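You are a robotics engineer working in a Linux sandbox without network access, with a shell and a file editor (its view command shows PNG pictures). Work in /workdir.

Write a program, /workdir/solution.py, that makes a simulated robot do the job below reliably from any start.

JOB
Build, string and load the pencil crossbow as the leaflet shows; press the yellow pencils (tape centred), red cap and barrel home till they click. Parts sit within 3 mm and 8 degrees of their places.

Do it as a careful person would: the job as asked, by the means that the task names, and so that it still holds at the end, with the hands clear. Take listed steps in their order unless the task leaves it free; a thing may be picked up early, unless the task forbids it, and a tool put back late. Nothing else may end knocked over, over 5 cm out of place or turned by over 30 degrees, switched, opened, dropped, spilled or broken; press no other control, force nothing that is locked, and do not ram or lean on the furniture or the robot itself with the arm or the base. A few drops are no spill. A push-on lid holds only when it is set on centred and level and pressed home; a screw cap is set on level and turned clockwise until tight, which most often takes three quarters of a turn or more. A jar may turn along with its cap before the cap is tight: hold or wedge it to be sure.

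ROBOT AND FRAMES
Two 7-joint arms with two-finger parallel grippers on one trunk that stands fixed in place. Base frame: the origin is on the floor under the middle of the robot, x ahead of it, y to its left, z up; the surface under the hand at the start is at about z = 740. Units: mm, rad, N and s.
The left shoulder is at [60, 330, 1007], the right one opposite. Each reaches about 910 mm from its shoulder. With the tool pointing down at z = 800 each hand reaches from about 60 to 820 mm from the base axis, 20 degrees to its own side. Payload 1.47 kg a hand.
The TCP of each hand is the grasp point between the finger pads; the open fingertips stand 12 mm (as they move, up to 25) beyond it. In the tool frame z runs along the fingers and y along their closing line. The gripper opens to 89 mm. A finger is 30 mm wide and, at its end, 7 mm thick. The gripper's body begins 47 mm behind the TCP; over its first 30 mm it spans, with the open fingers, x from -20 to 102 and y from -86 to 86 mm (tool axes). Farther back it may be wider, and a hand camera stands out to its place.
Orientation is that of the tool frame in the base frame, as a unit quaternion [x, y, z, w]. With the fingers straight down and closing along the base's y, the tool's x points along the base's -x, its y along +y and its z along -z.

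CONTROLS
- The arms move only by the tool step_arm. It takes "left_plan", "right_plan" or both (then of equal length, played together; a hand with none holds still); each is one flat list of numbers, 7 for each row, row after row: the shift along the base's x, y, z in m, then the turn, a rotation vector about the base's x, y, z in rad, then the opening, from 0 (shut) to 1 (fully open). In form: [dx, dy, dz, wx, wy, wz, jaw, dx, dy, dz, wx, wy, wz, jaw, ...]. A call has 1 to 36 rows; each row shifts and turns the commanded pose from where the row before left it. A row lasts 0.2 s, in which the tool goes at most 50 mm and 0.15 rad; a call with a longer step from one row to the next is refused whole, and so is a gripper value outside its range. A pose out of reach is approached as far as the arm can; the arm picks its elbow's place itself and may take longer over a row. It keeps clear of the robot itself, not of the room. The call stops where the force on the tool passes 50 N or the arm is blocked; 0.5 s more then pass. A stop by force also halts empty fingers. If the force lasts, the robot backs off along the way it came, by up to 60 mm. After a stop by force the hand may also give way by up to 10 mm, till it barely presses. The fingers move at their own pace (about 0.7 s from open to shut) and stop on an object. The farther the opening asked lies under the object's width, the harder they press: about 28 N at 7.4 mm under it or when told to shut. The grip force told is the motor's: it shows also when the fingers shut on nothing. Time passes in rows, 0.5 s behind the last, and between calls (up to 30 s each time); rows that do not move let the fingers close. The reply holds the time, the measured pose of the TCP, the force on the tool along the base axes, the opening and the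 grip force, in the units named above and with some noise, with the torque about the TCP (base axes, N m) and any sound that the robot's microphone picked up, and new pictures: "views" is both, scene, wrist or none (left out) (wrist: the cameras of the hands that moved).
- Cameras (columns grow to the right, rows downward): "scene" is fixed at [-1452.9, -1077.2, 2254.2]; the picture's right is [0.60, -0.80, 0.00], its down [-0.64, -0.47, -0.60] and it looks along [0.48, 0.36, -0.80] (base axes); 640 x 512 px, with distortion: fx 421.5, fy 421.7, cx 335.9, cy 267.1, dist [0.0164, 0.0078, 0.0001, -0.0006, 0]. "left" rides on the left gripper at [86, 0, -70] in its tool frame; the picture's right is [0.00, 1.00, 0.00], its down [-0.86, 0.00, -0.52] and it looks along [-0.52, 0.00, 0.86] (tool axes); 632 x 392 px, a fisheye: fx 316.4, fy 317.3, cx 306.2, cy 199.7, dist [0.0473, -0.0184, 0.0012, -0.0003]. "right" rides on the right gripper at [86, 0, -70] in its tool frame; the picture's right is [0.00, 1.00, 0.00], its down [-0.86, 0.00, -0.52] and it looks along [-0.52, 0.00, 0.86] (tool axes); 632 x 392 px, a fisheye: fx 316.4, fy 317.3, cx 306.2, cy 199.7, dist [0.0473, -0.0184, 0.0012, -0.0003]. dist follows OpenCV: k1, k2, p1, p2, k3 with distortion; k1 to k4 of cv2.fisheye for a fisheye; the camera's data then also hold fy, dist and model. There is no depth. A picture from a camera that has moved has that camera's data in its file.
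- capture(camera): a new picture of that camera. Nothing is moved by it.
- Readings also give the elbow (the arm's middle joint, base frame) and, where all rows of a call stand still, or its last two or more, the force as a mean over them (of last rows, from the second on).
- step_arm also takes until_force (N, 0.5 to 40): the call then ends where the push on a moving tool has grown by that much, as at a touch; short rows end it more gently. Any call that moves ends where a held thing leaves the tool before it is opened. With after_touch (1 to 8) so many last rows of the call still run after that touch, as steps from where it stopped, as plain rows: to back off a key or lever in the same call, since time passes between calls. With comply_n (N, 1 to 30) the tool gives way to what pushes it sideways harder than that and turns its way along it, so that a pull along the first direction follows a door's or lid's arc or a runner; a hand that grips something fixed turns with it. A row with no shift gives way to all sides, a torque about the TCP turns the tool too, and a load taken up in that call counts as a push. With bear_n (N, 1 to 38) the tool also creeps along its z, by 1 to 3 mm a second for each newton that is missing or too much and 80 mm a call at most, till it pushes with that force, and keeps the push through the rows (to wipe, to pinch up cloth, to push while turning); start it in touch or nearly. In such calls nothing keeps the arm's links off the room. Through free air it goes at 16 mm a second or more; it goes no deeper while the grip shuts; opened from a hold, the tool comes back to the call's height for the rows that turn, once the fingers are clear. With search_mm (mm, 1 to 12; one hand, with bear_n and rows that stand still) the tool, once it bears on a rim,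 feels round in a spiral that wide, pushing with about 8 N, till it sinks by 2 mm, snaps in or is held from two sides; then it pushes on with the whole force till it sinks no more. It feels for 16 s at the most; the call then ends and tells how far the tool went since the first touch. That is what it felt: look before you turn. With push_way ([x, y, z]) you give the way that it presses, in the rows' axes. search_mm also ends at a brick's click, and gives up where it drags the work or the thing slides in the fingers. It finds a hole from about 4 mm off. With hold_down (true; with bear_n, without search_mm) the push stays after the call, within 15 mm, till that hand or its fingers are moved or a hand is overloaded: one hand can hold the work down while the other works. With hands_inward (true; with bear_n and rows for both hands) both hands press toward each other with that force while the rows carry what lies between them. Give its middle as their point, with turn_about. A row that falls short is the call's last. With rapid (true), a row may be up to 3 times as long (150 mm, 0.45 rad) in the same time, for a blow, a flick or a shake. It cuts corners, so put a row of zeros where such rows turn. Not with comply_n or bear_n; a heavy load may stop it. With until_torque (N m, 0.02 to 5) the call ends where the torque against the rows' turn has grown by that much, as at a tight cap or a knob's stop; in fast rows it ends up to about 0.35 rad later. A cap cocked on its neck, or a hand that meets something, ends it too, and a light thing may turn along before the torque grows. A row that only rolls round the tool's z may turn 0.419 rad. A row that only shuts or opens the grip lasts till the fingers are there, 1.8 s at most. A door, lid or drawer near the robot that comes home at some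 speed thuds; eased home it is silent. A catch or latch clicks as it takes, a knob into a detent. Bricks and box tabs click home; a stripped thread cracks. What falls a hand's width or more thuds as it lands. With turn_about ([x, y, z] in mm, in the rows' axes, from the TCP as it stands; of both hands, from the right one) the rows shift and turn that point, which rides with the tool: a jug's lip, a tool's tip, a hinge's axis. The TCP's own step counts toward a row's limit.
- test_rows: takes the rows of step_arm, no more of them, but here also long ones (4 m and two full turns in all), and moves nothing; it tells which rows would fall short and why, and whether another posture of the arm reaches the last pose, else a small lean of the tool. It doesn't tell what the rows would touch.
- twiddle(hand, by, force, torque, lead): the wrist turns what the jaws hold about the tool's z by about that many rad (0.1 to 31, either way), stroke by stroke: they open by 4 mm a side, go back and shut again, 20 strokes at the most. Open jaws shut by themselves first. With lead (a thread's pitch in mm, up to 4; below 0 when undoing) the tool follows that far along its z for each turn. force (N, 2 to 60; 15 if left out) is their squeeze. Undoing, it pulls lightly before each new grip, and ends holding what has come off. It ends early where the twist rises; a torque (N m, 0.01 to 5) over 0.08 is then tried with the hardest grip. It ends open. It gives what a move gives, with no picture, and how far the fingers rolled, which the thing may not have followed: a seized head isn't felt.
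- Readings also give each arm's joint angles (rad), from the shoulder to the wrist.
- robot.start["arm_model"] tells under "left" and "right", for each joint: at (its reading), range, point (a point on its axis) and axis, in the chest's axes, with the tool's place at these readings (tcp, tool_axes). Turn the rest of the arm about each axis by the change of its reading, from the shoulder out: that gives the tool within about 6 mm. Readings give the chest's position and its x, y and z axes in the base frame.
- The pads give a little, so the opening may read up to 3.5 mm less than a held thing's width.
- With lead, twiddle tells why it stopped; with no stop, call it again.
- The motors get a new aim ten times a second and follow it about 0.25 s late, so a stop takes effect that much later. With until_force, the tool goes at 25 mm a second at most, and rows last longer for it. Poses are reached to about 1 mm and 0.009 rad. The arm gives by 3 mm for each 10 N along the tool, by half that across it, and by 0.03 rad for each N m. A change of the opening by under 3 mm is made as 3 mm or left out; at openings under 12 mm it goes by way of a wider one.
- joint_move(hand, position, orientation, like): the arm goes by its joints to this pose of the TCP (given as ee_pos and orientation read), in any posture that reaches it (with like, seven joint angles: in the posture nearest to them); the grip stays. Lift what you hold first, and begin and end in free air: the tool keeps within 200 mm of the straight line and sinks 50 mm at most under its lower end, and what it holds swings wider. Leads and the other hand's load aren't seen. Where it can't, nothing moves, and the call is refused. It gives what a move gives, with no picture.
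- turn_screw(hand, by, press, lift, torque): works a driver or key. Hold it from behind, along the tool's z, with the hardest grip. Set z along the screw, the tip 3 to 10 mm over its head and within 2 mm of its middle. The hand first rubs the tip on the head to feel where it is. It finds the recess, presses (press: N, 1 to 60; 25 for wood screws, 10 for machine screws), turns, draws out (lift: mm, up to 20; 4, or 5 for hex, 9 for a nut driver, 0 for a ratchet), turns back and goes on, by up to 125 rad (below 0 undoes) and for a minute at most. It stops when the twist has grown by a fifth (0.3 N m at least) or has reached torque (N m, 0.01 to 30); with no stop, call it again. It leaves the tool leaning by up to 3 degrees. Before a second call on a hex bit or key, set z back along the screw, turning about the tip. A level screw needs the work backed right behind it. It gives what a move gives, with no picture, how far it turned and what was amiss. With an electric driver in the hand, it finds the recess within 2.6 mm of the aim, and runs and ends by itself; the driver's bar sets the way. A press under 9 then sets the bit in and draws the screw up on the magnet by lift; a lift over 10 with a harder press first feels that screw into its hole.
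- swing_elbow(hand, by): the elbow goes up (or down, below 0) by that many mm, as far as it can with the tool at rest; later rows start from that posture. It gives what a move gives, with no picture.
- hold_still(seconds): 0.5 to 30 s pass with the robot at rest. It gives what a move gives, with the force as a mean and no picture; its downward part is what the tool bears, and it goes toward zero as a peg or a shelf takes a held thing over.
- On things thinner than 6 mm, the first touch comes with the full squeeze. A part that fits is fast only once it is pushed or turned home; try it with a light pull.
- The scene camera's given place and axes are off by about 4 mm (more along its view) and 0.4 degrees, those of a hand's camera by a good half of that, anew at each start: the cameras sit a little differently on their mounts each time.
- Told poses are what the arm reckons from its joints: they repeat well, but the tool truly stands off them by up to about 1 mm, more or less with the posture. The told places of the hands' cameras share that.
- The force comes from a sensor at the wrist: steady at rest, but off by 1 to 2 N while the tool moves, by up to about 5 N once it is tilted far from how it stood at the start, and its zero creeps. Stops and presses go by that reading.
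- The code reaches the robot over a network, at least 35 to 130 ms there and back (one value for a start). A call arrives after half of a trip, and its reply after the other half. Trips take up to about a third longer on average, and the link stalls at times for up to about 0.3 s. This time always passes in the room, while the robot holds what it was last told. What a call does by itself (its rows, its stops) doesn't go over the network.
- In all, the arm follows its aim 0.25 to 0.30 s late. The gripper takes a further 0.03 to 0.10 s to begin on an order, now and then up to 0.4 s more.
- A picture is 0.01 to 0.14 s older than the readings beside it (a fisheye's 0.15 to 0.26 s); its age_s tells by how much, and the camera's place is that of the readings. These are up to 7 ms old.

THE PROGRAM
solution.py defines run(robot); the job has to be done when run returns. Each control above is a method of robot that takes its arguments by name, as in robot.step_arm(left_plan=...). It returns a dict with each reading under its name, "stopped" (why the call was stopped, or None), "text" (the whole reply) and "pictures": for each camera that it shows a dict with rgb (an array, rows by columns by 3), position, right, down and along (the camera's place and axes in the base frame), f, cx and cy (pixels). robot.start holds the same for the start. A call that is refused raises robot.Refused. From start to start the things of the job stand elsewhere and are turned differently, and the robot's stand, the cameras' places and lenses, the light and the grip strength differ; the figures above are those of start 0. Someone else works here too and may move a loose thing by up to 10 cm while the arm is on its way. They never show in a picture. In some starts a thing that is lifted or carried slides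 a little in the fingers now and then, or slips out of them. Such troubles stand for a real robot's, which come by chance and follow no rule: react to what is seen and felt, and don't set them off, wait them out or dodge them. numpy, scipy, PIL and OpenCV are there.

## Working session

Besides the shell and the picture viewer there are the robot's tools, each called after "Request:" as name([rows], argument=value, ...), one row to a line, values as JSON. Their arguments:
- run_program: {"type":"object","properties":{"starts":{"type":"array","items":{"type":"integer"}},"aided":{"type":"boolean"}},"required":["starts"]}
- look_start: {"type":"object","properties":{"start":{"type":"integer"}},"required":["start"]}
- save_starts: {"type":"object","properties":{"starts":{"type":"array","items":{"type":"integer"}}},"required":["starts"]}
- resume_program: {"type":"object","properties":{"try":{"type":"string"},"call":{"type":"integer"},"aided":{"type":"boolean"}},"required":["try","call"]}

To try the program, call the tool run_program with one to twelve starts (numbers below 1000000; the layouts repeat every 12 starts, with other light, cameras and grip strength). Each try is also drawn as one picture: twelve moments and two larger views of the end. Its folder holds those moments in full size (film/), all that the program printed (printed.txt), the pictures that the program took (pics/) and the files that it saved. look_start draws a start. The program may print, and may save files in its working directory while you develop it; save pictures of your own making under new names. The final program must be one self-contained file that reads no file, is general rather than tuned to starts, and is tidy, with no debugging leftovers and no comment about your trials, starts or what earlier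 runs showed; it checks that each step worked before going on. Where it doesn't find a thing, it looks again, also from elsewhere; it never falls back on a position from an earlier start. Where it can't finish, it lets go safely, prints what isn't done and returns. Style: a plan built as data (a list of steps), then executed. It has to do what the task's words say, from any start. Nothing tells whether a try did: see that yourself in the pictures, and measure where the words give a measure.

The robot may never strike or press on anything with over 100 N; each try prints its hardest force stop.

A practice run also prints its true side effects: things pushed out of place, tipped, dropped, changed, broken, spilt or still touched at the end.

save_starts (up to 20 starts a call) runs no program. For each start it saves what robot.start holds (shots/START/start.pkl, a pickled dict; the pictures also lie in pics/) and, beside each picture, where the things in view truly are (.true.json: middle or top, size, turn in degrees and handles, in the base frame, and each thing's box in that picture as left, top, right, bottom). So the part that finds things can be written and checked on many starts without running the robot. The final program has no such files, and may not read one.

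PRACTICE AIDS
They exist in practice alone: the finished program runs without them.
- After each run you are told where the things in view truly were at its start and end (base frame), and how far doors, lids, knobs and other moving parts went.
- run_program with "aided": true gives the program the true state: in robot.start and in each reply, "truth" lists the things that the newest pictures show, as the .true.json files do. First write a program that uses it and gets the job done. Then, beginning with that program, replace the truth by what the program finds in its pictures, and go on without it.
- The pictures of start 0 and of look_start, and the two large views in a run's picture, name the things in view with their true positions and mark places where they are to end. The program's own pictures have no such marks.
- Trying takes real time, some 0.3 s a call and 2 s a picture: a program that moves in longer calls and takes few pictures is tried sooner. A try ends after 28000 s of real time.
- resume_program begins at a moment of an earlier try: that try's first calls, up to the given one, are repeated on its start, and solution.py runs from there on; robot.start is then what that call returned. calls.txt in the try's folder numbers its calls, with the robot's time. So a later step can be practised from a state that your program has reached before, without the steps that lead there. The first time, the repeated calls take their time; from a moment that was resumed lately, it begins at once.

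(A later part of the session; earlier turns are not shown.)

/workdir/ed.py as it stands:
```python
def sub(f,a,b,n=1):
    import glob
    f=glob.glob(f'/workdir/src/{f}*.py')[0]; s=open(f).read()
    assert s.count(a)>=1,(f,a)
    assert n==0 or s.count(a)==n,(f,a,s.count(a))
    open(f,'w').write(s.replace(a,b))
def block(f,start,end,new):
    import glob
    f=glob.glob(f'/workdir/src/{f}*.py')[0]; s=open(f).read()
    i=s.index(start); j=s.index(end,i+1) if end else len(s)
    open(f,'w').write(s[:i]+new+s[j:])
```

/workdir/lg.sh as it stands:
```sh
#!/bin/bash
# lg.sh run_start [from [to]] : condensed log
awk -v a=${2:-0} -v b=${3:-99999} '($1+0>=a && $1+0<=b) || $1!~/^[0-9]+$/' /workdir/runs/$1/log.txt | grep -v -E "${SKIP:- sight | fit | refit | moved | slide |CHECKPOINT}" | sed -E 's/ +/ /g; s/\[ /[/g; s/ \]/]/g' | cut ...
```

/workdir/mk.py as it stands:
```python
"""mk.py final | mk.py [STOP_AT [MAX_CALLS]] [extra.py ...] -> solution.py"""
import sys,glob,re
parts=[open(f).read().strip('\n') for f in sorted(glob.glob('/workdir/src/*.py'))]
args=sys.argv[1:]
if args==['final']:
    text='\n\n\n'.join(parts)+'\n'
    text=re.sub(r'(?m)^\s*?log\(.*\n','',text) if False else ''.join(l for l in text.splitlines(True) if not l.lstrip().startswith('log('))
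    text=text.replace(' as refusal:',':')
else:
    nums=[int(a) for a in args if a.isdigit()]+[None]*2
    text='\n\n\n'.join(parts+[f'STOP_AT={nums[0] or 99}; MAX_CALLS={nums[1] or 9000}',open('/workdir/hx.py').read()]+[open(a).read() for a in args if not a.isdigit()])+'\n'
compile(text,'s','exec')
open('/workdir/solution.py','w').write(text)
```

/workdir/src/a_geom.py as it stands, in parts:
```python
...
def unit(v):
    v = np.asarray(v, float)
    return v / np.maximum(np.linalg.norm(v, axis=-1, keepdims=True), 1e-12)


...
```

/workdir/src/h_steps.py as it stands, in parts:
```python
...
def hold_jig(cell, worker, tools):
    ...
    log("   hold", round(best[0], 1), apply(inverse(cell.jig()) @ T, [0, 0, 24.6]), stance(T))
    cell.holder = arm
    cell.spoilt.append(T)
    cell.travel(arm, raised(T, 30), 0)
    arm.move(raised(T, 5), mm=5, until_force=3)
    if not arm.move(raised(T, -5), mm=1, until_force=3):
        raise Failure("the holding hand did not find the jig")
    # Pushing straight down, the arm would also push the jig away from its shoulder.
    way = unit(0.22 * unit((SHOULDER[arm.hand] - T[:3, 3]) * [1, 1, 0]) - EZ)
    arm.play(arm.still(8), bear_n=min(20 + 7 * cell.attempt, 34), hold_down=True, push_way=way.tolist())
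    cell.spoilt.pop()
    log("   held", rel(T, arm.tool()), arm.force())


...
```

```bash
cd /workdir; grep -h -A1 " hold " runs/025_start*/log.txt | grep -v "^--" | sed -E 's/ +/ /g; s/\[ /[/g; s/ \]/]/g' | paste - - | awk '{$1="";print}' | cut -c1-200 | head -70
```

```text
 hold 3.7 [-150. 50. 29.72] [451.72 290.3 793.51 -0.2 0.16 0. -135.] 415 held [-0.01 -0.22 0.04 0.06 0.18 -0.07] [-9.6 -0.4 21.5]
 hold 3.2 [-150. 50. 29.7] [453.02 290.81 793.5 -0.2 0.17 0. -135.] 612 held [0.39 0.86 -0.36 0.4 0.27 0.15] [-8.4 -0.2 19.6]
 hold 3.2 [-120. 68. 29.78] [479.46 262.26 793.55 -0.21 0.15 0. -135.] 892 held [0.05 0.37 -0.01 -0.12 -0.06 -0.05] [-9.4 0.2 21.4]
 hold 3.2 [-150. 50. 29.95] [455.42 288.59 793.72 -0.24 0.11 0. -90.] 1111 held [-0.09 0.26 0.26 -0.01 0.39 -0.1] [-8.6 -1.1 19.7]
 hold 3.2 [-150. 50. 29.95] [455.27 288.97 793.72 -0.24 0.11 0. -90.] 1300 held [0.19 0.49 0.06 0.04 0.12 -0.01] [-9. -0.7 20.1]
 hold 3.2 [-150. 50. 29.75] [569.92 192.61 793.52 -0.21 0.16 0. -135.] 469 held [0.37 0.37 -0.17 -0.19 0.03 -0.29] [-10.4 1.8 19.8]
 hold 3.3 [-150. -50. 29.81] [462.77 194.82 793.57 -0.22 -0.15 0. -45.] 552 held [0.17 0.43 0.01 0.01 -0.11 -0.04] [-8.7 0.6 21.1]
 hold 2.8 [52. 50. 29.85] [564.43 -21.09 793.61 0.25 0.06 -0. 90.] 691 held [0.02 -1.01 -0.14 0.23 -0.04 0.13] [-8.5 -4.2 20.8]
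 hold 2.9 [-120. 68. 29.73] [588.7 161.14 793.5 -0.16 0.21 0. -135.] 928 held [0.39 0.46 -0.32 -0.39 0.16 0.35] [-8.1 2.3 18.6]
 hold 3.1 [-150. -50. 29.69] [463.04 193.93 793.46 -0.2 -0.17 0. -45.] 1051 held [-0.35 0.44 0.35 -0.56 -0.11 -0.34] [-7.4 1.1 21.4]
 hold 3.2 [-150. 50. 29.74] [529.42 149.27 793.52 -0.21 0.16 0. -135.] 426 held [0.11 0.56 0.04 0.11 0.22 -0.07] [-10.6 3. 21.2]
 hold 3.5 [-150. -50. 29.83] [422.78 153.64 793.61 -0.22 -0.14 0. -45.] 508 held [-0.79 -0.27 0.36 0.17 0.01 0.19] [-7.8 2. 20.4]
 hold 3.1 [-150. 50. 29.95] [555.26 249.56 793.73 -0.24 0.1 0. -90.] 423 held [-0.33 0.73 0.18 0.02 0.5 -0.11] [-9.5 0.2 18.8]
 hold 3.5 [-150. -50. 29.66] [451.26 223.21 793.44 -0.17 -0.2 0. -45.] 507 held [-0.62 -0.43 -0.07 0.03 0.11 0.17] [-8.2 -0.2 20.6]
 hold 2.8 [52. -50. 29.55] [505.98 16.66 793.3 0.26 -0. 0. 90.] 593 held [-0.09 -0.55 -0.15 0.21 0.29 -0.19] [-7.1 -5.3 18.9]
 hold 3.0 [-150. 50. 29.95] [556.03 249. 793.74 -0.23 0.12 0. -90.] 824 held [-0.37 0.66 0.19 -0.06 0.37 0.07] [-8.6 -0.4 19.1]
 hold 3.6 [-150. -50. 30.46] [446.18 225.38 791.79 -0.3 -0.43 0. 45.] 954 held [-0.66 0.33 0.59 0.24 0.32 0.22] [-6.8 3. 20.]
 hold 3.2 [-150. 50. 29.68] [507.66 238.71 793.45 -0.2 0.17 0. -135.] 428 held [-0.02 -0.37 -0.29 0.1 0.14 0.03] [-8.6 2.2 19.6]
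 hold 3.2 [-150. -50. 29.87] [401.27 247.44 793.63 -0.23 -0.13 0. -45.] 568 held [-0.57 -0.33 0.07 -0.14 0.36 -0.19] [-7.3 -0.1 19.2]
 hold 2.8 [52. 50. 29.79] [487.47 25.99 793.56 0.26 0.04 -0. 90.] 654 held [0.24 -0.1 0.09 0.11 0.16 0.07] [-8.5 -6.9 19.7]
 hold 3.0 [-150. 50. 29.57] [508.29 238.04 793.34 -0.18 0.19 0. -135.] 904 held [-0.17 0.33 -0.15 0.03 0.04 -0.07] [-8.1 1.9 17.8]
 hold 3.0 [-120. -50. 29.63] [397.97 216.64 793.39 -0.19 -0.18 0. -45.] 1036 held [-0.92 -0.05 -0.21 0.23 -0.11 0.08] [-7.4 0.6 20.5]
 hold 3.3 [-150. 50. 29.81] [674.13 175.03 793.58 -0.22 0.15 0. -135.] 435 held [0.88 0.81 -0.28 0.04 0.31 -0.06] [-9.1 1.4 20.1]
 hold 3.8 [-150. -50. 33.53] [563.43 177.67 794.84 -0.43 -0.31 0. -90.] 519 held [-0.12 -0.08 0.34 -0.2 0.26 0.08] [-8.1 0.1 18.6]
 hold 2.8 [52. -50. 29.86] [571.85 -40.52 793.61 0.25 -0.06 0. 90.] 640 held [-0.01 -0.41 0. 0.08 0.29 0.23] [-9.8 -4.9 19.6]
 hold 3.0 [-150. 50. 29.68] [674.77 174.04 793.46 -0.2 0.17 0. -135.] 878 held [0.69 0.78 -0.28 -0.2 0.52 -0.03] [-9.6 1. 19.7]
 hold 3.1 [-150. -50. 29.66] [566.94 172.15 793.43 -0.2 -0.17 0. -45.] 1003 held [-1.15 0.69 0.15 0.15 0.17 0.15] [-7.2 1.8 19.5]
 hold 3.2 [-150. 50. 29.77] [537.03 202.03 793.55 -0.21 0.15 0. -135.] 424 held [0.48 0.47 -0.58 -0.02 -0.05 -0.06] [-9.2 2.2 19.6]
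 hold 3.3 [-150. -50. 29.8] [430.59 203.64 793.58 -0.22 -0.15 0. -45.] 515 held [-0.84 -0.28 0.1 -0.18 0.05 0.08] [-8. 1.4 19.8]
 hold 2.6 [52. 50. 26.] [529.49 -5.59 790.59 0. -0. 0. 90.] 604 held [-0.15 -0.73 -0.26 -0.08 0.08 0.16] [-8.4 -5.1 19.7]
 hold 2.9 [-120. 68. 29.87] [555.4 170.3 793.65 -0.16 0.21 0. -180.] 842 held [0.4 -0.36 0. 0.05 0.22 -0.1] [-9.9 2.9 19.6]
 hold 3.1 [-150. -50. 29.69] [430.23 203.16 793.48 -0.2 -0.17 0. -45.] 969 held [-0.94 0.45 -0.1 0.12 0.15 0.3] [-8.2 1. 19.6]
 hold 3.2 [-150. 50. 29.87] [488.7 298.56 793.65 -0.22 0.13 0. -135.] 440 held [-0.53 0.22 -0.1 0.32 0.19 0.27] [-8.4 -0.3 19.7]
 hold 3.2 [-150. 50. 29.63] [460.25 139.42 793.4 -0.19 0.18 0. -135.] 461 held [0.01 0.55 -0.29 0.19 0.18 0.02] [-9.5 3.3 21.1]
 hold 3.4 [-150. -50. 29.95] [353.71 151.82 793.71 -0.23 -0.13 0. -90.] 587 held [0.18 0.23 0.43 -0.02 0.27 0.18] [-9.5 1.9 21.8]
 hold 2.8 [52. 50. 29.75] [433.08 -72.38 793.51 0.26 0.04 -0. 90.] 671 held [-0.57 -0.02 0.11 0.16 0.32 -0.1] [-8.6 -4.7 20.6]
 hold 2.9 [-120. 68. 29.93] [476.15 105.74 793.71 -0.14 0.22 0. -180.] 956 held [0.44 0.59 0.42 -0.01 0.15 -0.1] [-10.2 4.2 20.]
 hold 3.5 [-120. -50. 33.01] [345.89 125.29 794.32 -0.4 -0.34 0. 0.] 1090 # 1415.1 {'stopped': 'stopped in row 3 (left hand): the force on the tool passed its limit at 69 N (the readings are from afte
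 hold 3.5 [-120. -50. 33.02] [345.6 125.37 794.32 -0.4 -0.34 0. 0.] 1149 # 1507.1 {'stopped': 'stopped in row 3 (left hand): the force on the tool passed its limit at 70 N (the readings are from after
 hold 3.5 [-120. -50. 33.01] [345.73 125.17 794.31 -0.4 -0.34 0. 0.] 1207 # 1599.7 {'stopped': 'stopped in row 3 (left hand): the force on the tool passed its limit at 58 N (the readings are from afte
 hold 3.5 [-120. -50. 33.01] [345.61 125.43 794.32 -0.4 -0.34 0. 0.] 1296 # 1728.3 {'stopped': 'stopped in row 3 (left hand): the force on the tool passed its limit at 79 N (the readings are from afte
 hold 3.5 [-120. -50. 33.] [345.58 125.23 794.31 -0.4 -0.34 0. -0.] 1352 # 1819.0 {'stopped': 'stopped in row 3 (left hand): the force on the tool passed its limit at 67 N (the readings are from after
 hold 3.3 [-150. 50. 29.95] [519.74 245.31 793.73 -0.23 0.12 0. -90.] 416 held [0.5 0.58 0.1 -0.01 0.76 0.04] [-9.8 0.4 20.4]
 hold 3.2 [-150. -50. 29.6] [412.97 231.46 793.39 -0.19 -0.18 0. -45.] 511 held [-0.79 0.02 -0.16 0.02 0.35 -0.09] [-8.9 -0.1 22.2]
 hold 3.2 [-150. -50. 29.6] [412.61 231.04 793.4 -0.19 -0.18 0. -45.] 575 held [-0.5 -0.34 -0.02 -0.04 0.23 -0.04] [-7.6 -0.4 19.2]
 hold 2.8 [52. -50. 29.73] [442.83 19.81 793.48 0.26 -0.03 0. 90.] 628 held [-0.51 -0.56 0.13 -0.26 0.03 -0.05] [-8.1 -6.6 20.7]
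 hold 2.9 [-120. 68. 29.6] [541.99 217.14 793.38 -0.19 0.18 0. -135.] 866 held [-0.12 0.49 -0.24 0.12 0.29 0.18] [-9.4 1. 19.7]
 hold 3.0 [-150. -50. 29.64] [412.69 230.17 793.45 -0.17 -0.2 0. -45.] 994 held [-0.93 -0.06 0.14 0.24 0.3 -0.22] [-7.4 -1. 19.8]
 hold 3.2 [-150. 50. 29.83] [524.92 247.86 793.61 -0.22 0.14 0. -135.] 533 held [0.11 0.47 0.09 0.31 0.25 -0.1] [-8.7 1. 19.5]
 hold 3.2 [-150. -50. 29.74] [418.39 243.24 793.53 -0.21 -0.16 0. -45.] 615 held [-0.86 0.04 0.02 -0.1 0.42 0.07] [-6.2 0.1 21.2]
 hold 2.6 [52. -50. 26.] [428.66 36.24 790.58 0. -0. 0. 0.] 743 held [-0.63 0.68 0.03 -0. -0.11 0.] [-5.7 -7.1 18.8]
 hold 3.6 [-120. 68. 33.02] [550.1 220.21 794.35 -0.35 0.39 0. -135.] 982 held [-0.35 -0.34 -0.45 -0. -0.15 0.05] [-7.5 1.5 18.3]
 hold 2.9 [-120. 68. 29.82] [546.06 216.49 793.61 -0.17 0.2 0. 180.] 1083 held [0.58 -0.11 0.06 0.09 0.05 -0.] [-9.1 1.3 19.6]
 hold 2.9 [-120. 68. 29.66] [546.06 216.49 793.45 -0.17 0.2 0. -135.] 1353 held [0.37 0.46 -0.39 -0.18 0.27 -0.04] [-10.7 1.7 21.3]
 hold 3.0 [-150. -50. 29.61] [417.99 242.48 793.4 -0.19 -0.18 0. -45.] 1554 held [-0.11 0.23 -0.09 0.14 0.14 0.19] [-8.5 -0.9 20.8]
 hold 3.2 [-150. 50. 29.79] [469.34 182.21 793.57 -0.21 0.15 0. -135.] 420 held [0.57 0.46 0.07 0.07 -0.03 0.04] [-9.4 2.6 21.4]
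 hold 3.7 [-150. -50. 33.5] [358.3 187.05 794.82 -0.42 -0.32 0. -90.] 502 held [-0.13 -0.65 0.57 -0.21 0.1 0.06] [-6.4 3.4 21.9]
 hold 3.6 [-150. -50. 29.83] [361.76 181.64 793.61 -0.22 -0.14 0. -45.] 621 held [0.47 0.15 -0. -0.13 0.41 0.07] [-9.1 1.8 23.3]
 hold 2.8 [52. 50. 29.83] [459.05 -36.3 793.59 0.26 0.06 -0. 90.] 677 held [-0.15 -1.01 -0.02 0.22 0.21 -0.1] [-7.4 -4.9 19.9]
 hold 2.9 [-120. 68. 29.88] [487.62 145.37 793.67 -0.16 0.21 0. 180.] 919 held [-0. -0.24 0.36 0.04 0.17 -0.11] [-8.4 3.8 18.1]
 hold 3.4 [-120. -68. 26.] [346.66 143.61 790.61 0. -0. 0. 0.] 1055 held [-0.28 0.75 0.23 0. 0. 0.] [-7.2 5.6 21.]
```

```bash
cd /workdir; cat src/e_arm.py src/f_cell.py
```

```text
# ---------------------------------------------------------------- moving the arms

FULL_OPENING = 89.0
SHOULDER = {"left": np.array([60.0, 330.0, 1007.0]), "right": np.array([60.0, -330.0, 1007.0])}
PARK = {hand: shift(275, 490 * side, 1060) @ turn(EZ, 180 + 37 * side) @ DOWN for hand, side in zip(HANDS, (1, -1))}
WRIST, REACH = 247.0, 730.0


def stance(T):
    """A tool pose as place, lean from the vertical (a rotation vector) and yaw."""
    axis = np.cross(-EZ, T[:3, 2])
    lean = unit(axis) * np.arctan2(np.linalg.norm(axis), -T[2, 2])
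    return np.r_[T[:3, 3], lean, heading(-rotation(-lean) @ T[:3, 0])]


def from_stance(s):
    return pose(rotation(s[3:6]), s[:3]) @ turn(EZ, s[6]) @ DOWN


def leaning(yaw, toward, degrees):
    """A tool orientation whose fingers point some degrees off the vertical, toward a heading."""
    return turn(EZ, toward) @ turn(EY, -degrees) @ turn(EZ, yaw - toward) @ DOWN


def between(stances, mm, rad):
    """Poses along straight legs through the stances, no farther apart than the given steps."""
    poses = []
    for a, b in zip(stances, stances[1:]):
        d = b - a
        turning = np.hypot(np.linalg.norm(d[3:6]), np.radians(d[6]) * (1 + 0.3 * np.linalg.norm(a[3:6] + b[3:6])))
        count = int(np.ceil(max(np.linalg.norm(d[:3]) / mm, turning / rad, 1e-3)))
        poses += [from_stance(a + d * (k + 1) / count) for k in range(count)]
    return poses


class Chain:
    """An arm's joints, for choosing postures with the elbow up and room left in every joint."""

    def __init__(self, start, hand):
        self.hand, model = hand, start["arm_model"][hand]
        chest = pose(np.array(start["chest axes"], float).T, start["chest position"])
        self.at, self.range = np.array(model["at"]), np.array(model["range"])
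        self.points, self.axes = apply(chest, model["point"]), unit(np.array(model["axis"]) @ chest[:3, :3].T)
        self.tool = chest @ pose(Rotation.from_matrix(np.array(model["tool_axes"]).T).as_matrix(), model["tcp"])

    def forward(self, joints):
        """The tool's pose, and the joints' points and axes."""
        T, points, axes = np.eye(4), [], []
        for point, axis, change in zip(self.points, self.axes, joints - self.at):
            points.append(apply(T, point))
            axes.append(T[:3, :3] @ axis)
            R = rotation(axis * change)
            T = T @ pose(R, point - R @ point)
        return T @ self.tool, np.array(points), np.array(axes)

    def links(self, joints):
        """Points along the arm from the elbow to the hand."""
        T, points, _ = self.forward(joints)
        line = [points[3], points[5], apply(T, [0, 0, -WRIST]), points[6]]
        return np.vstack([np.linspace(a, b, 10) for a, b in zip(line, line[1:])])

    def posture(self, target):
        """Elbow-up joint angles for a tool pose, or None where it lies at or beyond the arm's limits."""
        offset = apply(target, [0, 0, -WRIST]) - SHOULDER[self.hand]
        if np.linalg.norm(offset) > REACH:
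            return None
        side = -1 if self.hand == "left" else 1
        joints, free = np.array([side * np.radians(heading(offset)), 0.2, 0, 2, 0, 1, 0]), [0, 1, 3, 4, 5, 6]
        for _ in range(30):
            T, points, axes = self.forward(joints)
            miss = twist_between(T, target) * [1, 1, 1, 300, 300, 300]
            if np.linalg.norm(miss) < 0.5:
                joints[6] = np.radians(wrap(np.degrees(joints[6])))
                spare = np.ptp(self.range, axis=1) / 2 - np.abs(joints - self.range.mean(1))
                return joints if joints[3] > 0.3 and abs(joints[5]) > 0.2 and spare.min() > 0.15 else None
            J = np.hstack([np.cross(axes, T[:3, 3] - points), 300 * axes])[free].T
            step = np.linalg.solve(J.T @ J + 30 * np.eye(6), J.T @ miss)
            joints[free] += step / max(1, np.abs(step).max() / 0.5)
        return None


class Arm:
    """One arm with its gripper and camera. Poses are the tool's true ones, as far as they are known."""

    def __init__(self, rig, hand):
        self.rig, self.hand = rig, hand
        self.mount = Mount(self.reading(), rig.robot.start["pictures"][hand])
        self.chain = Chain(rig.robot.start, hand)
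        self.jaw = FULL_OPENING
        self.load, self.width = None, 0.0

    def read(self, name):
        return np.array(self.rig.reply[f"{self.hand}_{name}"], float)

    def reading(self):
        return pose(Rotation.from_quat(self.read("orientation")).as_matrix(), self.read("ee_pos"))

    def tool(self):
        return self.mount.true_tool(self.reading())

    def opening(self):
        return float(self.read("opening"))

    def force(self):
        return self.read("contact_force")

    def joints(self):
        return self.read("joint angles")

    def bearing(self, point):
        return heading(point - SHOULDER[self.hand])

    def stances(self, targets):
        """The stances from here through the targets, each yaw taken the way that the last joint can go."""
        side = 1 if self.hand == "left" else -1
        path = [stance(self.tool())]
        middle = path[0][6] - self.bearing(path[0][:3]) - side * np.degrees(self.joints()[6])
        for T in targets:
            s = stance(T)
            centre = middle + self.bearing(s[:3])
            short = path[-1][6] + wrap(s[6] - path[-1][6])
            s[6] = short if abs(short - path[-1][6]) < 12 or abs(short - centre) < 180 else centre + wrap(s[6] - centre)
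            path.append(s)
        return path

    def row(self, twist):
        return np.r_[twist[:3] / 1000, twist[3:], self.jaw / FULL_OPENING]

    def rows(self, poses):
        return [self.row(twist_between(a, b)) for a, b in zip([self.tool()] + poses, poses)]

    def still(self, count):
        return [self.row(np.zeros(6))] * count

    def plan(self, rows):
        return {self.hand + "_plan": [float(x) for row in rows for x in row]}

    def reaches(self, targets):
        """Whether the arm can go through all the targets from where it is."""
        rows = self.rows(between(self.stances(targets), 150, 0.45))
        try:
            return "every row is in reach" in self.rig.robot.test_rows(**self.plan(rows[:36]))["text"]
        except self.rig.robot.Refused:
            return False

    def play(self, rows, **options):
        """Sends rows. Gives the reason why they were stopped, if they were."""
        for k in range(0, len(rows), 36):
            self.rig.take(self.rig.robot.step_arm(**self.plan(rows[k:k + 36]), **options))
            if self.rig.reply["stopped"]:
                break
        return self.rig.reply["stopped"]

    def move(self, *targets, mm=45.0, rad=0.135, rest=0, **options):
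        return self.play(self.rows(between(self.stances(targets), mm, rad)) + self.still(rest), **options)

    def swing(self, T, joints):
        """Goes to a pose in free air by the joints. Tells whether it got there."""
        told = self.mount.reading_for(T)
        try:
            self.rig.take(self.rig.robot.joint_move(
                hand=self.hand, position=told[:3, 3].tolist(), like=joints.tolist(),
                orientation=Rotation.from_matrix(told[:3, :3]).as_quat().tolist()))
        except self.rig.robot.Refused as refusal:
            log("   refused", refusal)
            return False
        return self.at(T)

    def at(self, T):
        distance, degrees = apart(self.tool(), T)
        return distance < 6 and degrees < 4

    def settle(self, target, within=0.25):
        """Creeps up to a nearby pose until the readings agree with it."""
        for _ in range(4):
            if max(apart(self.tool(), target)) < within:
                break
            self.move(target, mm=10, rest=1)

    def lift(self, by, **options):
        return self.move(raised(self.tool(), by), mm=15, **options)

    def feel(self):
        self.play(self.still(3))
        return self.force()

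    def set_jaw(self, opening):
        if opening != self.jaw:
            self.jaw = opening
            self.play(self.still(2))

    def look(self):
        picture = self.rig.robot.capture(camera=self.hand)["pictures"][self.hand]
        return View(self.hand, self.mount, picture, self.read("ee_pos"), self.opening())


class Rig:
    """The robot, its last readings and the clicks that it has heard."""

    def __init__(self, robot):
        self.robot, self.reply, self.clicks = robot, robot.start, 0
        self.arms = {hand: Arm(self, hand) for hand in HANDS}

    def take(self, reply):
        self.reply = reply
        self.clicks += any(word in str(reply.get("heard")) for word in ("snap", "click"))
        if "passed its limit" in str(reply["stopped"]):
            raise Failure("a hand ran into something")

    def other(self, arm):
        return self.arms["left" if arm.hand == "right" else "right"]
# ---------------------------------------------------------------- knowing the table, and getting about over it

# x, y, z and yaw of the hands' views of the whole table
SURVEY = {"left": [(330, 400, 990, 36), (560, 400, 1045, 32), (560, 130, 1045, 2), (330, 130, 990, 0)],
          "right": [(330, -340, 990, -26), (560, -340, 1045, -25), (560, -100, 1045, 0), (330, -80, 990, 0)]}
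# Views of one point: turn and lean of the hand, then the point's polar angle, side angle and distance from the camera
CALIBRATION = [(0, 0, 20, 0, 200), (0, 25, 25, 0, 170), (55, 0, 30, 20, 150), (115, 0, 35, -15, 150), (175, 0, 35, 10, 150)]
CLOSE_UP = [(0, 0, 18, -28, 165), (0, 0, 18, 28, 165), (0, 0, 40, 0, 165)]
ROD_VIEWS = [(0, 0, 24, -22, 195), (0, 0, 24, 22, 195)]
CHECK_VIEWS = [(0, 0, 22, -25, 160), (0, 0, 22, 25, 160)]
SEARCH_ORDER = ("saddle", "cap", "tip", "yellow", "green", "barrel", "dart", "peg", "band")
# Margins round the boards, along x and y: where the parts are laid out, and where the table ends
LAID_OUT, TABLE_TOP = (-15, 200, -130, 60), (-25, 260, -170, 120)
WALL = 305.0  # from the middle of the rack to the wall on its left, at the least
SLIDING = (5, 5, 0.01, 1e-4, 1e-4, 0.04)


def around(point, reach):
    return point[0] - reach, point[0] + reach, point[1] - reach, point[1] + reach


def lifted(hand, T, z):
    """A tool pose brought up to a height, and in toward the shoulder as far as the arm's reach asks."""
    T = raised(T, max(z - T[2, 3], 0))
    wrist = apply(T, [0, 0, -WRIST]) - SHOULDER[hand]
    excess = np.linalg.norm(wrist[:2]) - np.sqrt(max((REACH - 8) ** 2 - wrist[2] ** 2, 0))
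    return shift(*-unit(wrist[:2]) * max(excess, 0)) @ T


class Cell:
    """What is known of the things on the table: the furniture, the loose parts and those that are built in."""

    def __init__(self, robot, kinds):
        self.rig = Rig(robot)
        self.arms = self.rig.arms
        self.kinds = kinds
        self.furniture, self.built, self.loose = {}, {}, []
        self.decoys, self.spoilt = [], []
        self.surveys = self.misses = self.attempt = self.clicks = 0
        self.holder = self.combed = self.unverified = None

    def bodies(self, without=()):
        return [b for b in [*self.furniture.values(), *self.built.values(), *self.loose] if b not in without]

    def jig(self):
        return self.furniture["jig"].T

    def move_furniture(self, kind, T):
        log("      moved", kind, rel(self.furniture[kind].T, T))
        for part in self.built.values() if kind == "jig" else ():
            part.T = T @ inverse(self.jig()) @ part.T
        self.furniture[kind].T = T

    # ------------------------------------------------------------ free room

    def room(self, arm, T, opening, limit=12.0, load=None, without=(), alone=False):
        """How far the hand at a pose, with its load, is from all else, up to a limit. Alone, it has no other hand to mind."""
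        obstacles, other = self.bodies(without), self.rig.other(arm)
        wall = self.furniture["rack"].T[1, 3] + WALL if "rack" in self.furniture else np.inf
        if not alone:
            obstacles += [Body(shape, other.tool()) for shape in hand_shapes(other.opening())]
        for mover in [Body(shape, T) for shape in hand_shapes(opening)] + ([Body(load.shape, T @ load.T)] if load else []):
            limit = min(clearance(mover, obstacles, limit), wall - apply(mover.T, mover.shape.corners)[:, 1].max())
            if limit < 0:
                break
        return limit

    def free(self, arm, poses, margin):
        """Whether the hand can go through poses, keeping as much of a margin as it has at their ends."""
        def room(T):
            return self.room(arm, T, arm.opening(), margin, arm.load)

        least = min(room(arm.tool()), max(room(poses[-1]), 1.0)) - 1
        return all(room(T) > least for T in poses)

    # ------------------------------------------------------------ travel

    def follow(self, arm, path, margin=14, **pace):
        """Goes along straight legs, if they are free and in reach. Tells whether it got to their end."""
        if not self.free(arm, between(arm.stances(path), 12, 0.1), margin) or not arm.reaches(path):
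            return False
        arm.move(*path, rest=2, **pace)
        self.check_load(arm)
        return arm.at(path[-1])

    def glide(self, arm, target):
        here = arm.tool()
        near = apart(here, target)[0] < 200 or arm.load
        low = max(here[2, 3], target[2, 3], TABLE + 80)
        paths = [[lifted(arm.hand, here, z), lifted(arm.hand, target, z), target] for z in low + np.array([0, 20, 40, 70, 110])]
        return any(self.follow(arm, path) for path in [[target]] * bool(near) + paths)

    def swing(self, arm, target):
        for z in TABLE + np.array([140, 210, 290]):
            start, end = lifted(arm.hand, arm.tool(), z), lifted(arm.hand, target, z)
            joints = arm.chain.posture(end)
            if joints is None:
                continue
            if not arm.at(start):
                arm.move(start)
                self.check_load(arm)
            if self.free(arm, [arm.chain.forward(q)[0] for q in np.linspace(arm.joints(), joints, 40)], 25):
                arrived = arm.swing(end, joints)
                self.check_load(arm)
                if arrived:
                    return self.follow(arm, [target])
        return False

    def travel(self, arm, target, opening=None):
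        """Takes a hand through free air to a pose: by the joints where it is far, but low down with a load."""
        other = self.rig.other(arm)
        if self.holder is None and target is not PARK[arm.hand]:
            self.park(other)
        if opening is not None and opening < arm.jaw and self.room(arm, arm.tool(), opening) > 3:
            arm.set_jaw(opening)
        distance, degrees = apart(arm.tool(), target)
        ways = [self.glide, self.swing] if arm.load or distance < 250 and degrees < 45 else [self.swing, self.glide]
        if not any(way(arm, target) for way in ways):
            log("   no direct way", stance(arm.tool()), stance(target))
            if not self.swing(arm, PARK[arm.hand]) or not any(way(arm, target) for way in ways):
                self.misses += 1
                raise Failure(f"the {arm.hand} hand found no way to its aim")
        if opening is not None:
            arm.set_jaw(opening)

    def park(self, arm):
        if not arm.at(PARK[arm.hand]):
            self.travel(arm, PARK[arm.hand])

    def check_load(self, arm):
        """Where the load has left the fingers, notes where to look for it."""
        if arm.load and arm.opening() < 0.5 * arm.width:
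            part, arm.load = Part(arm.load.kind, arm.tool() @ arm.load.T), None
            part.T = raised(part.T, TABLE + 15 - part.middle()[2])
            self.loose.append(part)
            raise Failure(f"the {part.kind} slipped out of the fingers")

    # ------------------------------------------------------------ looking

    def viewpoint(self, arm, point, yaw, lean, polar, side, distance):
        """A tool pose that is free and in reach, from which the camera sees a point as nearly as it can the way asked."""
        ray = unit([-np.sin(np.radians(polar)), np.tan(np.radians(side)), np.cos(np.radians(polar))])
        for farther, more in sorted(itertools.product((0, 20, 45), (0, 10, 20, 30)), key=sum):
            R = leaning(yaw, arm.bearing(point), lean + more)
            T = shift(*point - apply(R, arm.mount.place()[:3, 3] + (distance + farther) * ray)) @ R
            if self.room(arm, T, FULL_OPENING, 16) > 15 and self.room(arm, T, arm.jaw, 5) > 4 and arm.chain.posture(T) is not None:
                return T
        return None

    def inspect(self, arm, point, wishes, yaws=None):
        """Pictures of a point. After a miss they are taken from another side."""
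        if self.holder is None:
            self.park(self.rig.other(arm))
        side = 1 if arm.hand == "left" else -1
        if yaws is None:
            yaws = arm.bearing(point) + 180 + np.array([0, 110, -110, 55, -55, 150, -150])
            if np.linalg.norm(arm.tool()[:3, 3] - point) < 150:
                yaws = np.r_[stance(arm.tool())[6], yaws]
        choices = ([self.viewpoint(arm, point, yaw + side * wish[0], *wish[1:]) for wish in wishes] for yaw in np.roll(yaws, -self.misses))
        best = []
        for poses in choices:
            best = max(best, [T for T in poses if T is not None], key=len)
            if len(best) == len(wishes):
                break
        if not best:
            raise Failure("a place can't be seen from anywhere")
        views = []
        for T in best:
            self.travel(arm, T, FULL_OPENING)
            views.append(arm.look())
        return views

    def refit(self, kind, views, screens=(), reach=3):
        """Finds a piece of furniture again near where it was. Tells whether it was there."""
        known = self.furniture[kind]
        body, screens = Part(kind, known.T, SLIDING), self.bodies([known]) + list(screens)
        align(body, views, grid(reach, reach, 0), screens, most=400)
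        fit([body], views, (4, 3, 2, 1.5), screens)
        log("      refit", kind, round(body.score, 2), round(body.support))
        if body.score > 0.42 and body.support > 40:
            self.move_furniture(kind, body.T)
            return True
        return False

    def survey(self):
        """Looks over the whole table, and finds the furniture and the parts that are missing."""
        views = []
        for hand, places in SURVEY.items():
            for x, y, z, yaw in places:
                self.travel(self.arms[hand], shift(x, y, z) @ turn(EZ, yaw) @ DOWN, FULL_OPENING)
                views.append(self.arms[hand].look())
            learn_wood(views[-len(places):])
        for kind in BOARDS + ("leaflet",):
            if kind not in self.furniture:
                self.furniture[kind] = find_furniture(kind, views, self.bodies())
                log("   furniture", kind, self.furniture[kind].middle(), round(heading(self.furniture[kind].T[:3, 0]), 1), round(self.furniture[kind].score, 2))
            elif kind in BOARDS and not self.refit(kind, views, reach=8):
                self.move_furniture(kind, find_furniture(kind, views, [b for b in self.furniture.values() if b.kind != kind]).T)
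        if not self.surveys:
            self.calibrate()
            for kind in BOARDS[1:]:
                self.refit(kind, views)
        self.spot_parts(views)
        self.surveys += 1

    def calibrate(self):
        point, views = apply(self.jig(), [-10, 0, 55]), []
        for hand, side in (("right", -1), ("left", 1)):
            arm = self.arms[hand]
            views += self.inspect(arm, point, CALIBRATION, [arm.bearing(point) + side * a for a in (30, 50, 75)])
        jig = calibrate(Part("jig", self.jig(), ON_TABLE), views)
        log("   calibrated", round(jig.score, 2), [arm.mount.error for arm in self.arms.values()])
        if jig.score < 0.6 or any(np.abs(arm.mount.error / Mount.SPREAD).max() > 5 for arm in self.arms.values()):
            self.furniture = {}
            for arm in self.arms.values():
                arm.mount.error = np.zeros_like(Mount.SPREAD)
            raise Failure("the jig was not made out")
        self.move_furniture("jig", jig.T)

    def span(self, boards, margins):
        """The least and most x, and then y, of some boards with margins around them."""
        corners = np.vstack([apply(self.furniture[board].T, SHAPES[board].corners) for board in boards])
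        return np.c_[corners.min(0), corners.max(0)][:2].ravel() + margins

    def spot_parts(self, views):
        """Looks for the parts that are missing: at first where they are laid out, later all over the table."""
        for kind in SEARCH_ORDER:
            area, heights = self.span(BOARDS, TABLE_TOP), (25, 17, 5, 33, 45, 57, 69)
            if not self.surveys:
                area, heights = (self.span(["rack"], 0), [25]) if kind in RODS else (self.span(BOARDS, LAID_OUT), [17])
            for _ in range(self.kinds.count(kind) - sum(part.kind == kind for part in self.bodies())):
                known = self.bodies() + [d for d in self.decoys if d.kind == kind][-3:]
                spots = sight(kind, views, area, known, heights, 8 if COLOURS[kind] == "rough" else 3 if self.surveys else 1)
                part = identify(kind, spots, views, self.bodies(), False)
                self.loose += [part] if part else []

    def make_out(self, guess, views, reach):
        """The part at or near a guess in close pictures, or None."""
        known, spot = self.bodies([guess]) + [arm.load for arm in self.arms.values() if arm.load], guess.spot()
        area = np.clip(around(spot[:3, 3], reach), *self.span(BOARDS, TABLE_TOP).reshape(2, 2).repeat(2, 0).T) + [-4, 4, -4, 4]
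        spots = sight(guess.kind, views, area, known, range(5, 76, 7))
        if guess.colour in HUES and guess.kind not in RODS:
            spots = [focused(sighted, guess.colour, views) for sighted in spots]
        if not spots or guess.colour == "rough" and apart(spots[0], spot)[0] > 5:
            spots.append(spot)
        part = identify(guess.kind, spots, views, known, True, guess.T)
        least = LEAST_MERIT[guess.kind] - 0.03 * min(self.misses, 4)
        return part if part and part.convincing() and part.merit > least else None

    def study(self, guess, arm):
        """Takes a close look at a loose part, and at those next to it. Gives the part as it truly lies, or None."""
        for _ in range(3):
            point = guess.middle()
            if guess.kind in RODS:
                aslant = sorted(heading(guess.T[:3, 0]) + np.arange(45, 360, 90), key=lambda yaw: -abs(wrap(yaw - arm.bearing(point))))
                views = self.inspect(arm, point, ROD_VIEWS, aslant)
            else:
                views = self.inspect(arm, point, CLOSE_UP)
            for kind in BOARDS:
                if gap(guess, self.furniture[kind], 40) < 40:
                    self.refit(kind, views)
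            part = self.make_out(guess, views, 18)
            if part is None or part.merit < LEAST_MERIT[part.kind] + 0.12:
                part = max(filter(None, [part, self.make_out(guess, views, 140)]), key=lambda part: part.merit, default=None)
            self.loose.remove(guess)
            if part is None:
                self.decoys.append(guess)
                self.misses += 1
                return None
            self.loose.append(part)
            if np.linalg.norm(part.middle() - point) < 30:
                break
            guess = part
        for other in [other for other in self.loose if other is not part and gap(part, other, 26) < 26]:
            seen = self.make_out(other, views, 12) or other
            other.T, other.score = seen.T, seen.score
            if gap(part, other, 0) < -3:
                self.loose.remove(other)
        log("   studied", part.kind, part.middle(), "tilt", round(angle(part.T[:3, 2], EZ), 1), "yaw", round(heading(part.T[:3, 0]), 1), round(part.score, 2), TRUTH(part))
        return part

    def locate(self, kind, hands, near, besides=None):
        """A loose part of a kind, freshly studied: the one nearest to a point."""
        for _ in range(7):
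            guesses = [part for part in self.loose if part.kind == kind and part is not besides]
            if not guesses:
                self.survey()
                continue
            guess = min(guesses, key=lambda part: np.linalg.norm(part.middle() - near))
            part = self.study(guess, self.handiest(guess.middle(), hands))
            if part:
                return part
        raise Failure(f"no {kind} was found")

    def handiest(self, point, hands=HANDS):
        """The arm that reaches a point best, those named being preferred."""
        return self.arms[min(HANDS, key=lambda h: np.linalg.norm((point - SHOULDER[h])[:2]) - 250 * (h in hands))]
```

```bash
cd /workdir; python - <<'E'
from ed import *
sub('h','way = unit(0.22 * unit(','way = unit(0.55 * unit(')
sub('h','bear_n=min(20 + 7 * cell.attempt, 34)','bear_n=min(19 + 5 * cell.attempt, 30)')
E
./lg.sh 025_start123 1005 1140; ls runs/025_start123 | head -5; grep -n -E "^ *10(2[5-9]|3[0-6]|5[0-8]) " runs/025_start123/calls.txt | cut -c1-260
```

```text
1006 verify left band [-0.09 0.09 -0.15 0.04 1.06 0.21] [0.8, 0.8] [1.56, 1.55] ERR [-0.34 -0.95 0.45] true yaw 104.0 tilt 0
1006 STEP check_string left tip 0 1327.3
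1012 string [1. 1. 1. 1. 1. 1. 0.8 0.2 0. 0. 0. 0.1 0.6 1. 1. 1. 1. 1. 1. 1. 1.]
1012 string [1. 1. 0.9 0.9 0.9 1. 1. 0.7 0.1 0. 0. 0. 0. 0.3 0.9 1. 1. 0.9 0.9 0.9 0.9]
1012 STEP load dart 0 1331.5
1023 studied dart [429.97 338.34 766.19] tilt 0.0 yaw -178.6 0.81 ERR [-0.03 -0.66 0.19] true yaw -179.0 tilt 8
1023 choose dart 480 170 1 1 left cost 0.35 w 3 open 14 drop 0.0 tip [-19. 0. -5.] lean 0>0 yaw -179>-76 seatcost 0.0
1027 last look [0.24 -0.31 0. -0. -0.01 -0.08] 0.71 0.81
1034 picked [-0.36 -0.67 -0.52 0.11 0.07 0.07] opening 3.2 width 3 force [0.2 -0.7 0.2]
1035 # 1359.2 {'stopped': 'stopped in row 4 (left hand): the held thing left the tool; the commanded pose is now the measured one'}
1035 FAILURE the dart slipped out of the fingers load>mount>fetch>pick>check_load
1035 STEP load dart 1 1359.2
1044 studied dart [429.99 338.6 766.06] tilt 0.2 yaw -178.3 0.82 ERR [-0.01 -0.4 0.06] true yaw -178.0 tilt 9
1044 choose dart 480 170 1 1 left cost 0.35 w 3 open 14 drop 0.0 tip [-19. 0. -5.] lean 0>0 yaw -178>-76 seatcost 0.0
1048 last look [0.39 -0.24 0. -0. -0.01 -0.01] 0.73 0.82
1055 picked [0.03 0.47 0.02 -0.35 0.28 0.35] opening 3.2 width 3 force [0.1 -0.4 0.1]
1057 # 1383.8 {'stopped': 'stopped in row 1 (left hand): the held thing left the tool; the commanded pose is now the measured one'}
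1057 FAILURE the dart slipped out of the fingers load>mount>fetch>pick>check_load
1057 STEP load dart 2 1383.8
1066 studied dart [433.55 338.17 765.92] tilt 0.3 yaw -178.6 0.83 ERR [-0.45 -0.83 -0.08] true yaw -178.0 tilt 9
1066 choose dart 480 170 1 1 left cost 0.35 w 3 open 14 drop 0.0 tip [-19. 0. -5.] lean 0>0 yaw -179>-76 seatcost 0.0
1072 last look [0.55 -0.25 0. -0. 0.01 0.07] 0.79 0.83
1079 picked [-0.46 -0.1 0.75 -0.12 0. -0.16] opening 2.8 width 3 force [-0.1 -0.4 0.2]
1084 in hand [0.17 -0.05 0.06 -0. -0.01 0.04] 0.54 slid [0.3 -0.05 0.15 0. -0.63 0.05] 0.58 ERR [0.08 -0.71 0.29] true yaw -76.0 tilt 11
1084 guides -0.6 [-0.05] [0.88]
1089 touch [0.58 0.62 -0.19 -0.24 0.09 0.3] True
1126 shoved [-0.53 -0.09 -0.29 -0.16 -0.03 -0.12] None [-0.5 -0.4 0.1]
1135 verify dart [1.08 -0.04 -1.29 -0. 0.09 0.21] [0.82, 0.81] [1.59, 1.6] ERR [-0.06 -0.25 0.34] true yaw -75.0 tilt 15
1135 STEP confirm right tip 0 1482.1
calls.txt
cp_01.pkl
cp_02.pkl
cp_03.pkl
cp_04.pkl
1025:1025 1346.0 s test_rows
1026:1026 1348.2 s step_arm
1027:1027 1348.3 s capture
1028:1028 1350.1 s step_arm
1029:1029 1352.1 s step_arm
1030:1030 1353.2 s step_arm
1031:1031 1354.2 s step_arm
1032:1032 1355.2 s step_arm
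1033:1033 1356.2 s step_arm
1034:1034 1357.8 s step_arm
1035:1035 1359.2 s step_arm
1036:1036 1360.3 s step_arm
1050:1050 1376.5 s step_arm
1051:1051 1377.5 s step_arm
1052:1052 1378.5 s step_arm
1053:1053 1379.5 s step_arm
1054:1054 1380.5 s step_arm
1055:1055 1381.7 s step_arm
1056:1056 1383.2 s step_arm
1057:1057 1383.8 s step_arm
1058:1058 1384.8 s step_arm
```

```bash
cd /workdir; export OMP_NUM_THREADS=1; python mk.py 99 2000; (time python dry.py from=0 0 1 2 3 4 5 > /tmp/d1.txt 2>&1 &) ; time python dry.py from=0 6 7 8 9 10 11 > /tmp/d2.txt 2>&1; sleep 20; tail -20 /tmp/d1.txt /tmp/d2.txt
```

```text
real	1m39.245s
user	1m38.164s
sys	0m0.156s

real	1m40.089s
user	1m39.508s
sys	0m0.152s
tail: option used in invalid context -- 2
```

```bash
cd /workdir; cat /tmp/d1.txt /tmp/d2.txt | tail -40; rm -f resume.txt; touch resume.txt; cp -r src bak/src_i
```

```text
== layout 0 calls 634 picks r1.1 l0.2 l2.4 l0.1 l2.3 r2.9 r1.6 r1.0 l0.9 l1.8 l1.8 r1.7 l1.0 r1.9 l0.6 warn [] t 18
== layout 1 calls 629 picks r1.2 l0.1 l2.3 l0.2 l2.4 r1.2 r3.4 r1.0 l1.2 r2.1 l1.9 r2.1 r0.7 r1.9 l0.3 warn [] t 15
== layout 2 calls 682 picks r1.1 l0.3 l2.4 l0.2 l2.4 r1.3 r1.0 r0.8 r13.8 r1.4 l1.8 r2.1 l1.9 r1.9 r1.2 r1.9 r0.3 warn [] t 16
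== layout 3 calls 631 picks r1.2 l0.2 l2.4 l0.1 l2.3 r1.2 r1.1 r1.5 l1.3 r0.0 l1.8 r1.1 l0.5 r2.6 l0.3 warn [] t 16
== layout 4 calls 650 picks r2.3 l0.1 l2.3 l0.2 l2.3 r1.8 r1.0 r1.2 l1.2 r1.9 l1.8 r1.0 r1.1 r1.9 l0.3 warn [] t 18
== layout 5 calls 671 picks r3.5 l0.1 l2.3 l0.2 l2.4 r1.6 r1.0 r1.6 r13.8 r1.4 l2.2 r3.6 l2.0 r1.2 l1.3 r3.4 l0.9 warn [] t 16
== layout 6 calls 630 picks l2.0 l0.1 l2.3 l0.2 l2.3 r1.3 r1.0 r1.0 l2.0 r0.0 l1.8 r2.0 l1.0 r1.9 l0.3 warn [] t 16
== layout 7 calls 627 picks r1.2 l0.2 l2.4 l0.1 l2.3 l1.5 r1.8 r1.0 l1.4 r2.4 l1.8 r1.8 l1.4 r2.1 l0.4 warn [] t 18
== layout 8 calls 629 picks r2.3 l0.1 l2.3 l0.2 l2.3 r1.7 r1.0 r1.0 l1.1 r1.8 l1.8 r2.2 r0.3 r1.9 r0.3 warn [] t 18
== layout 9 calls 633 picks l1.2 l0.1 l2.3 l0.1 l2.3 r1.7 r1.0 r1.0 l0.6 r2.4 l1.8 r1.1 r0.1 r1.9 l0.3 warn [] t 15
== layout 10 calls 658 picks l1.2 l0.1 l2.3 l0.2 l2.3 r2.2 r1.0 r1.2 r0.7 l1.9 r0.0 l1.8 r0.9 r1.3 r1.9 l0.3 warn [] t 16
== layout 11 calls 638 picks l1.1 l0.1 l2.3 l0.2 l2.3 r2.8 r0.9 r2.8 l1.3 l2.2 l1.8 r1.5 r0.9 r1.9 r0.3 warn [] t 17
```

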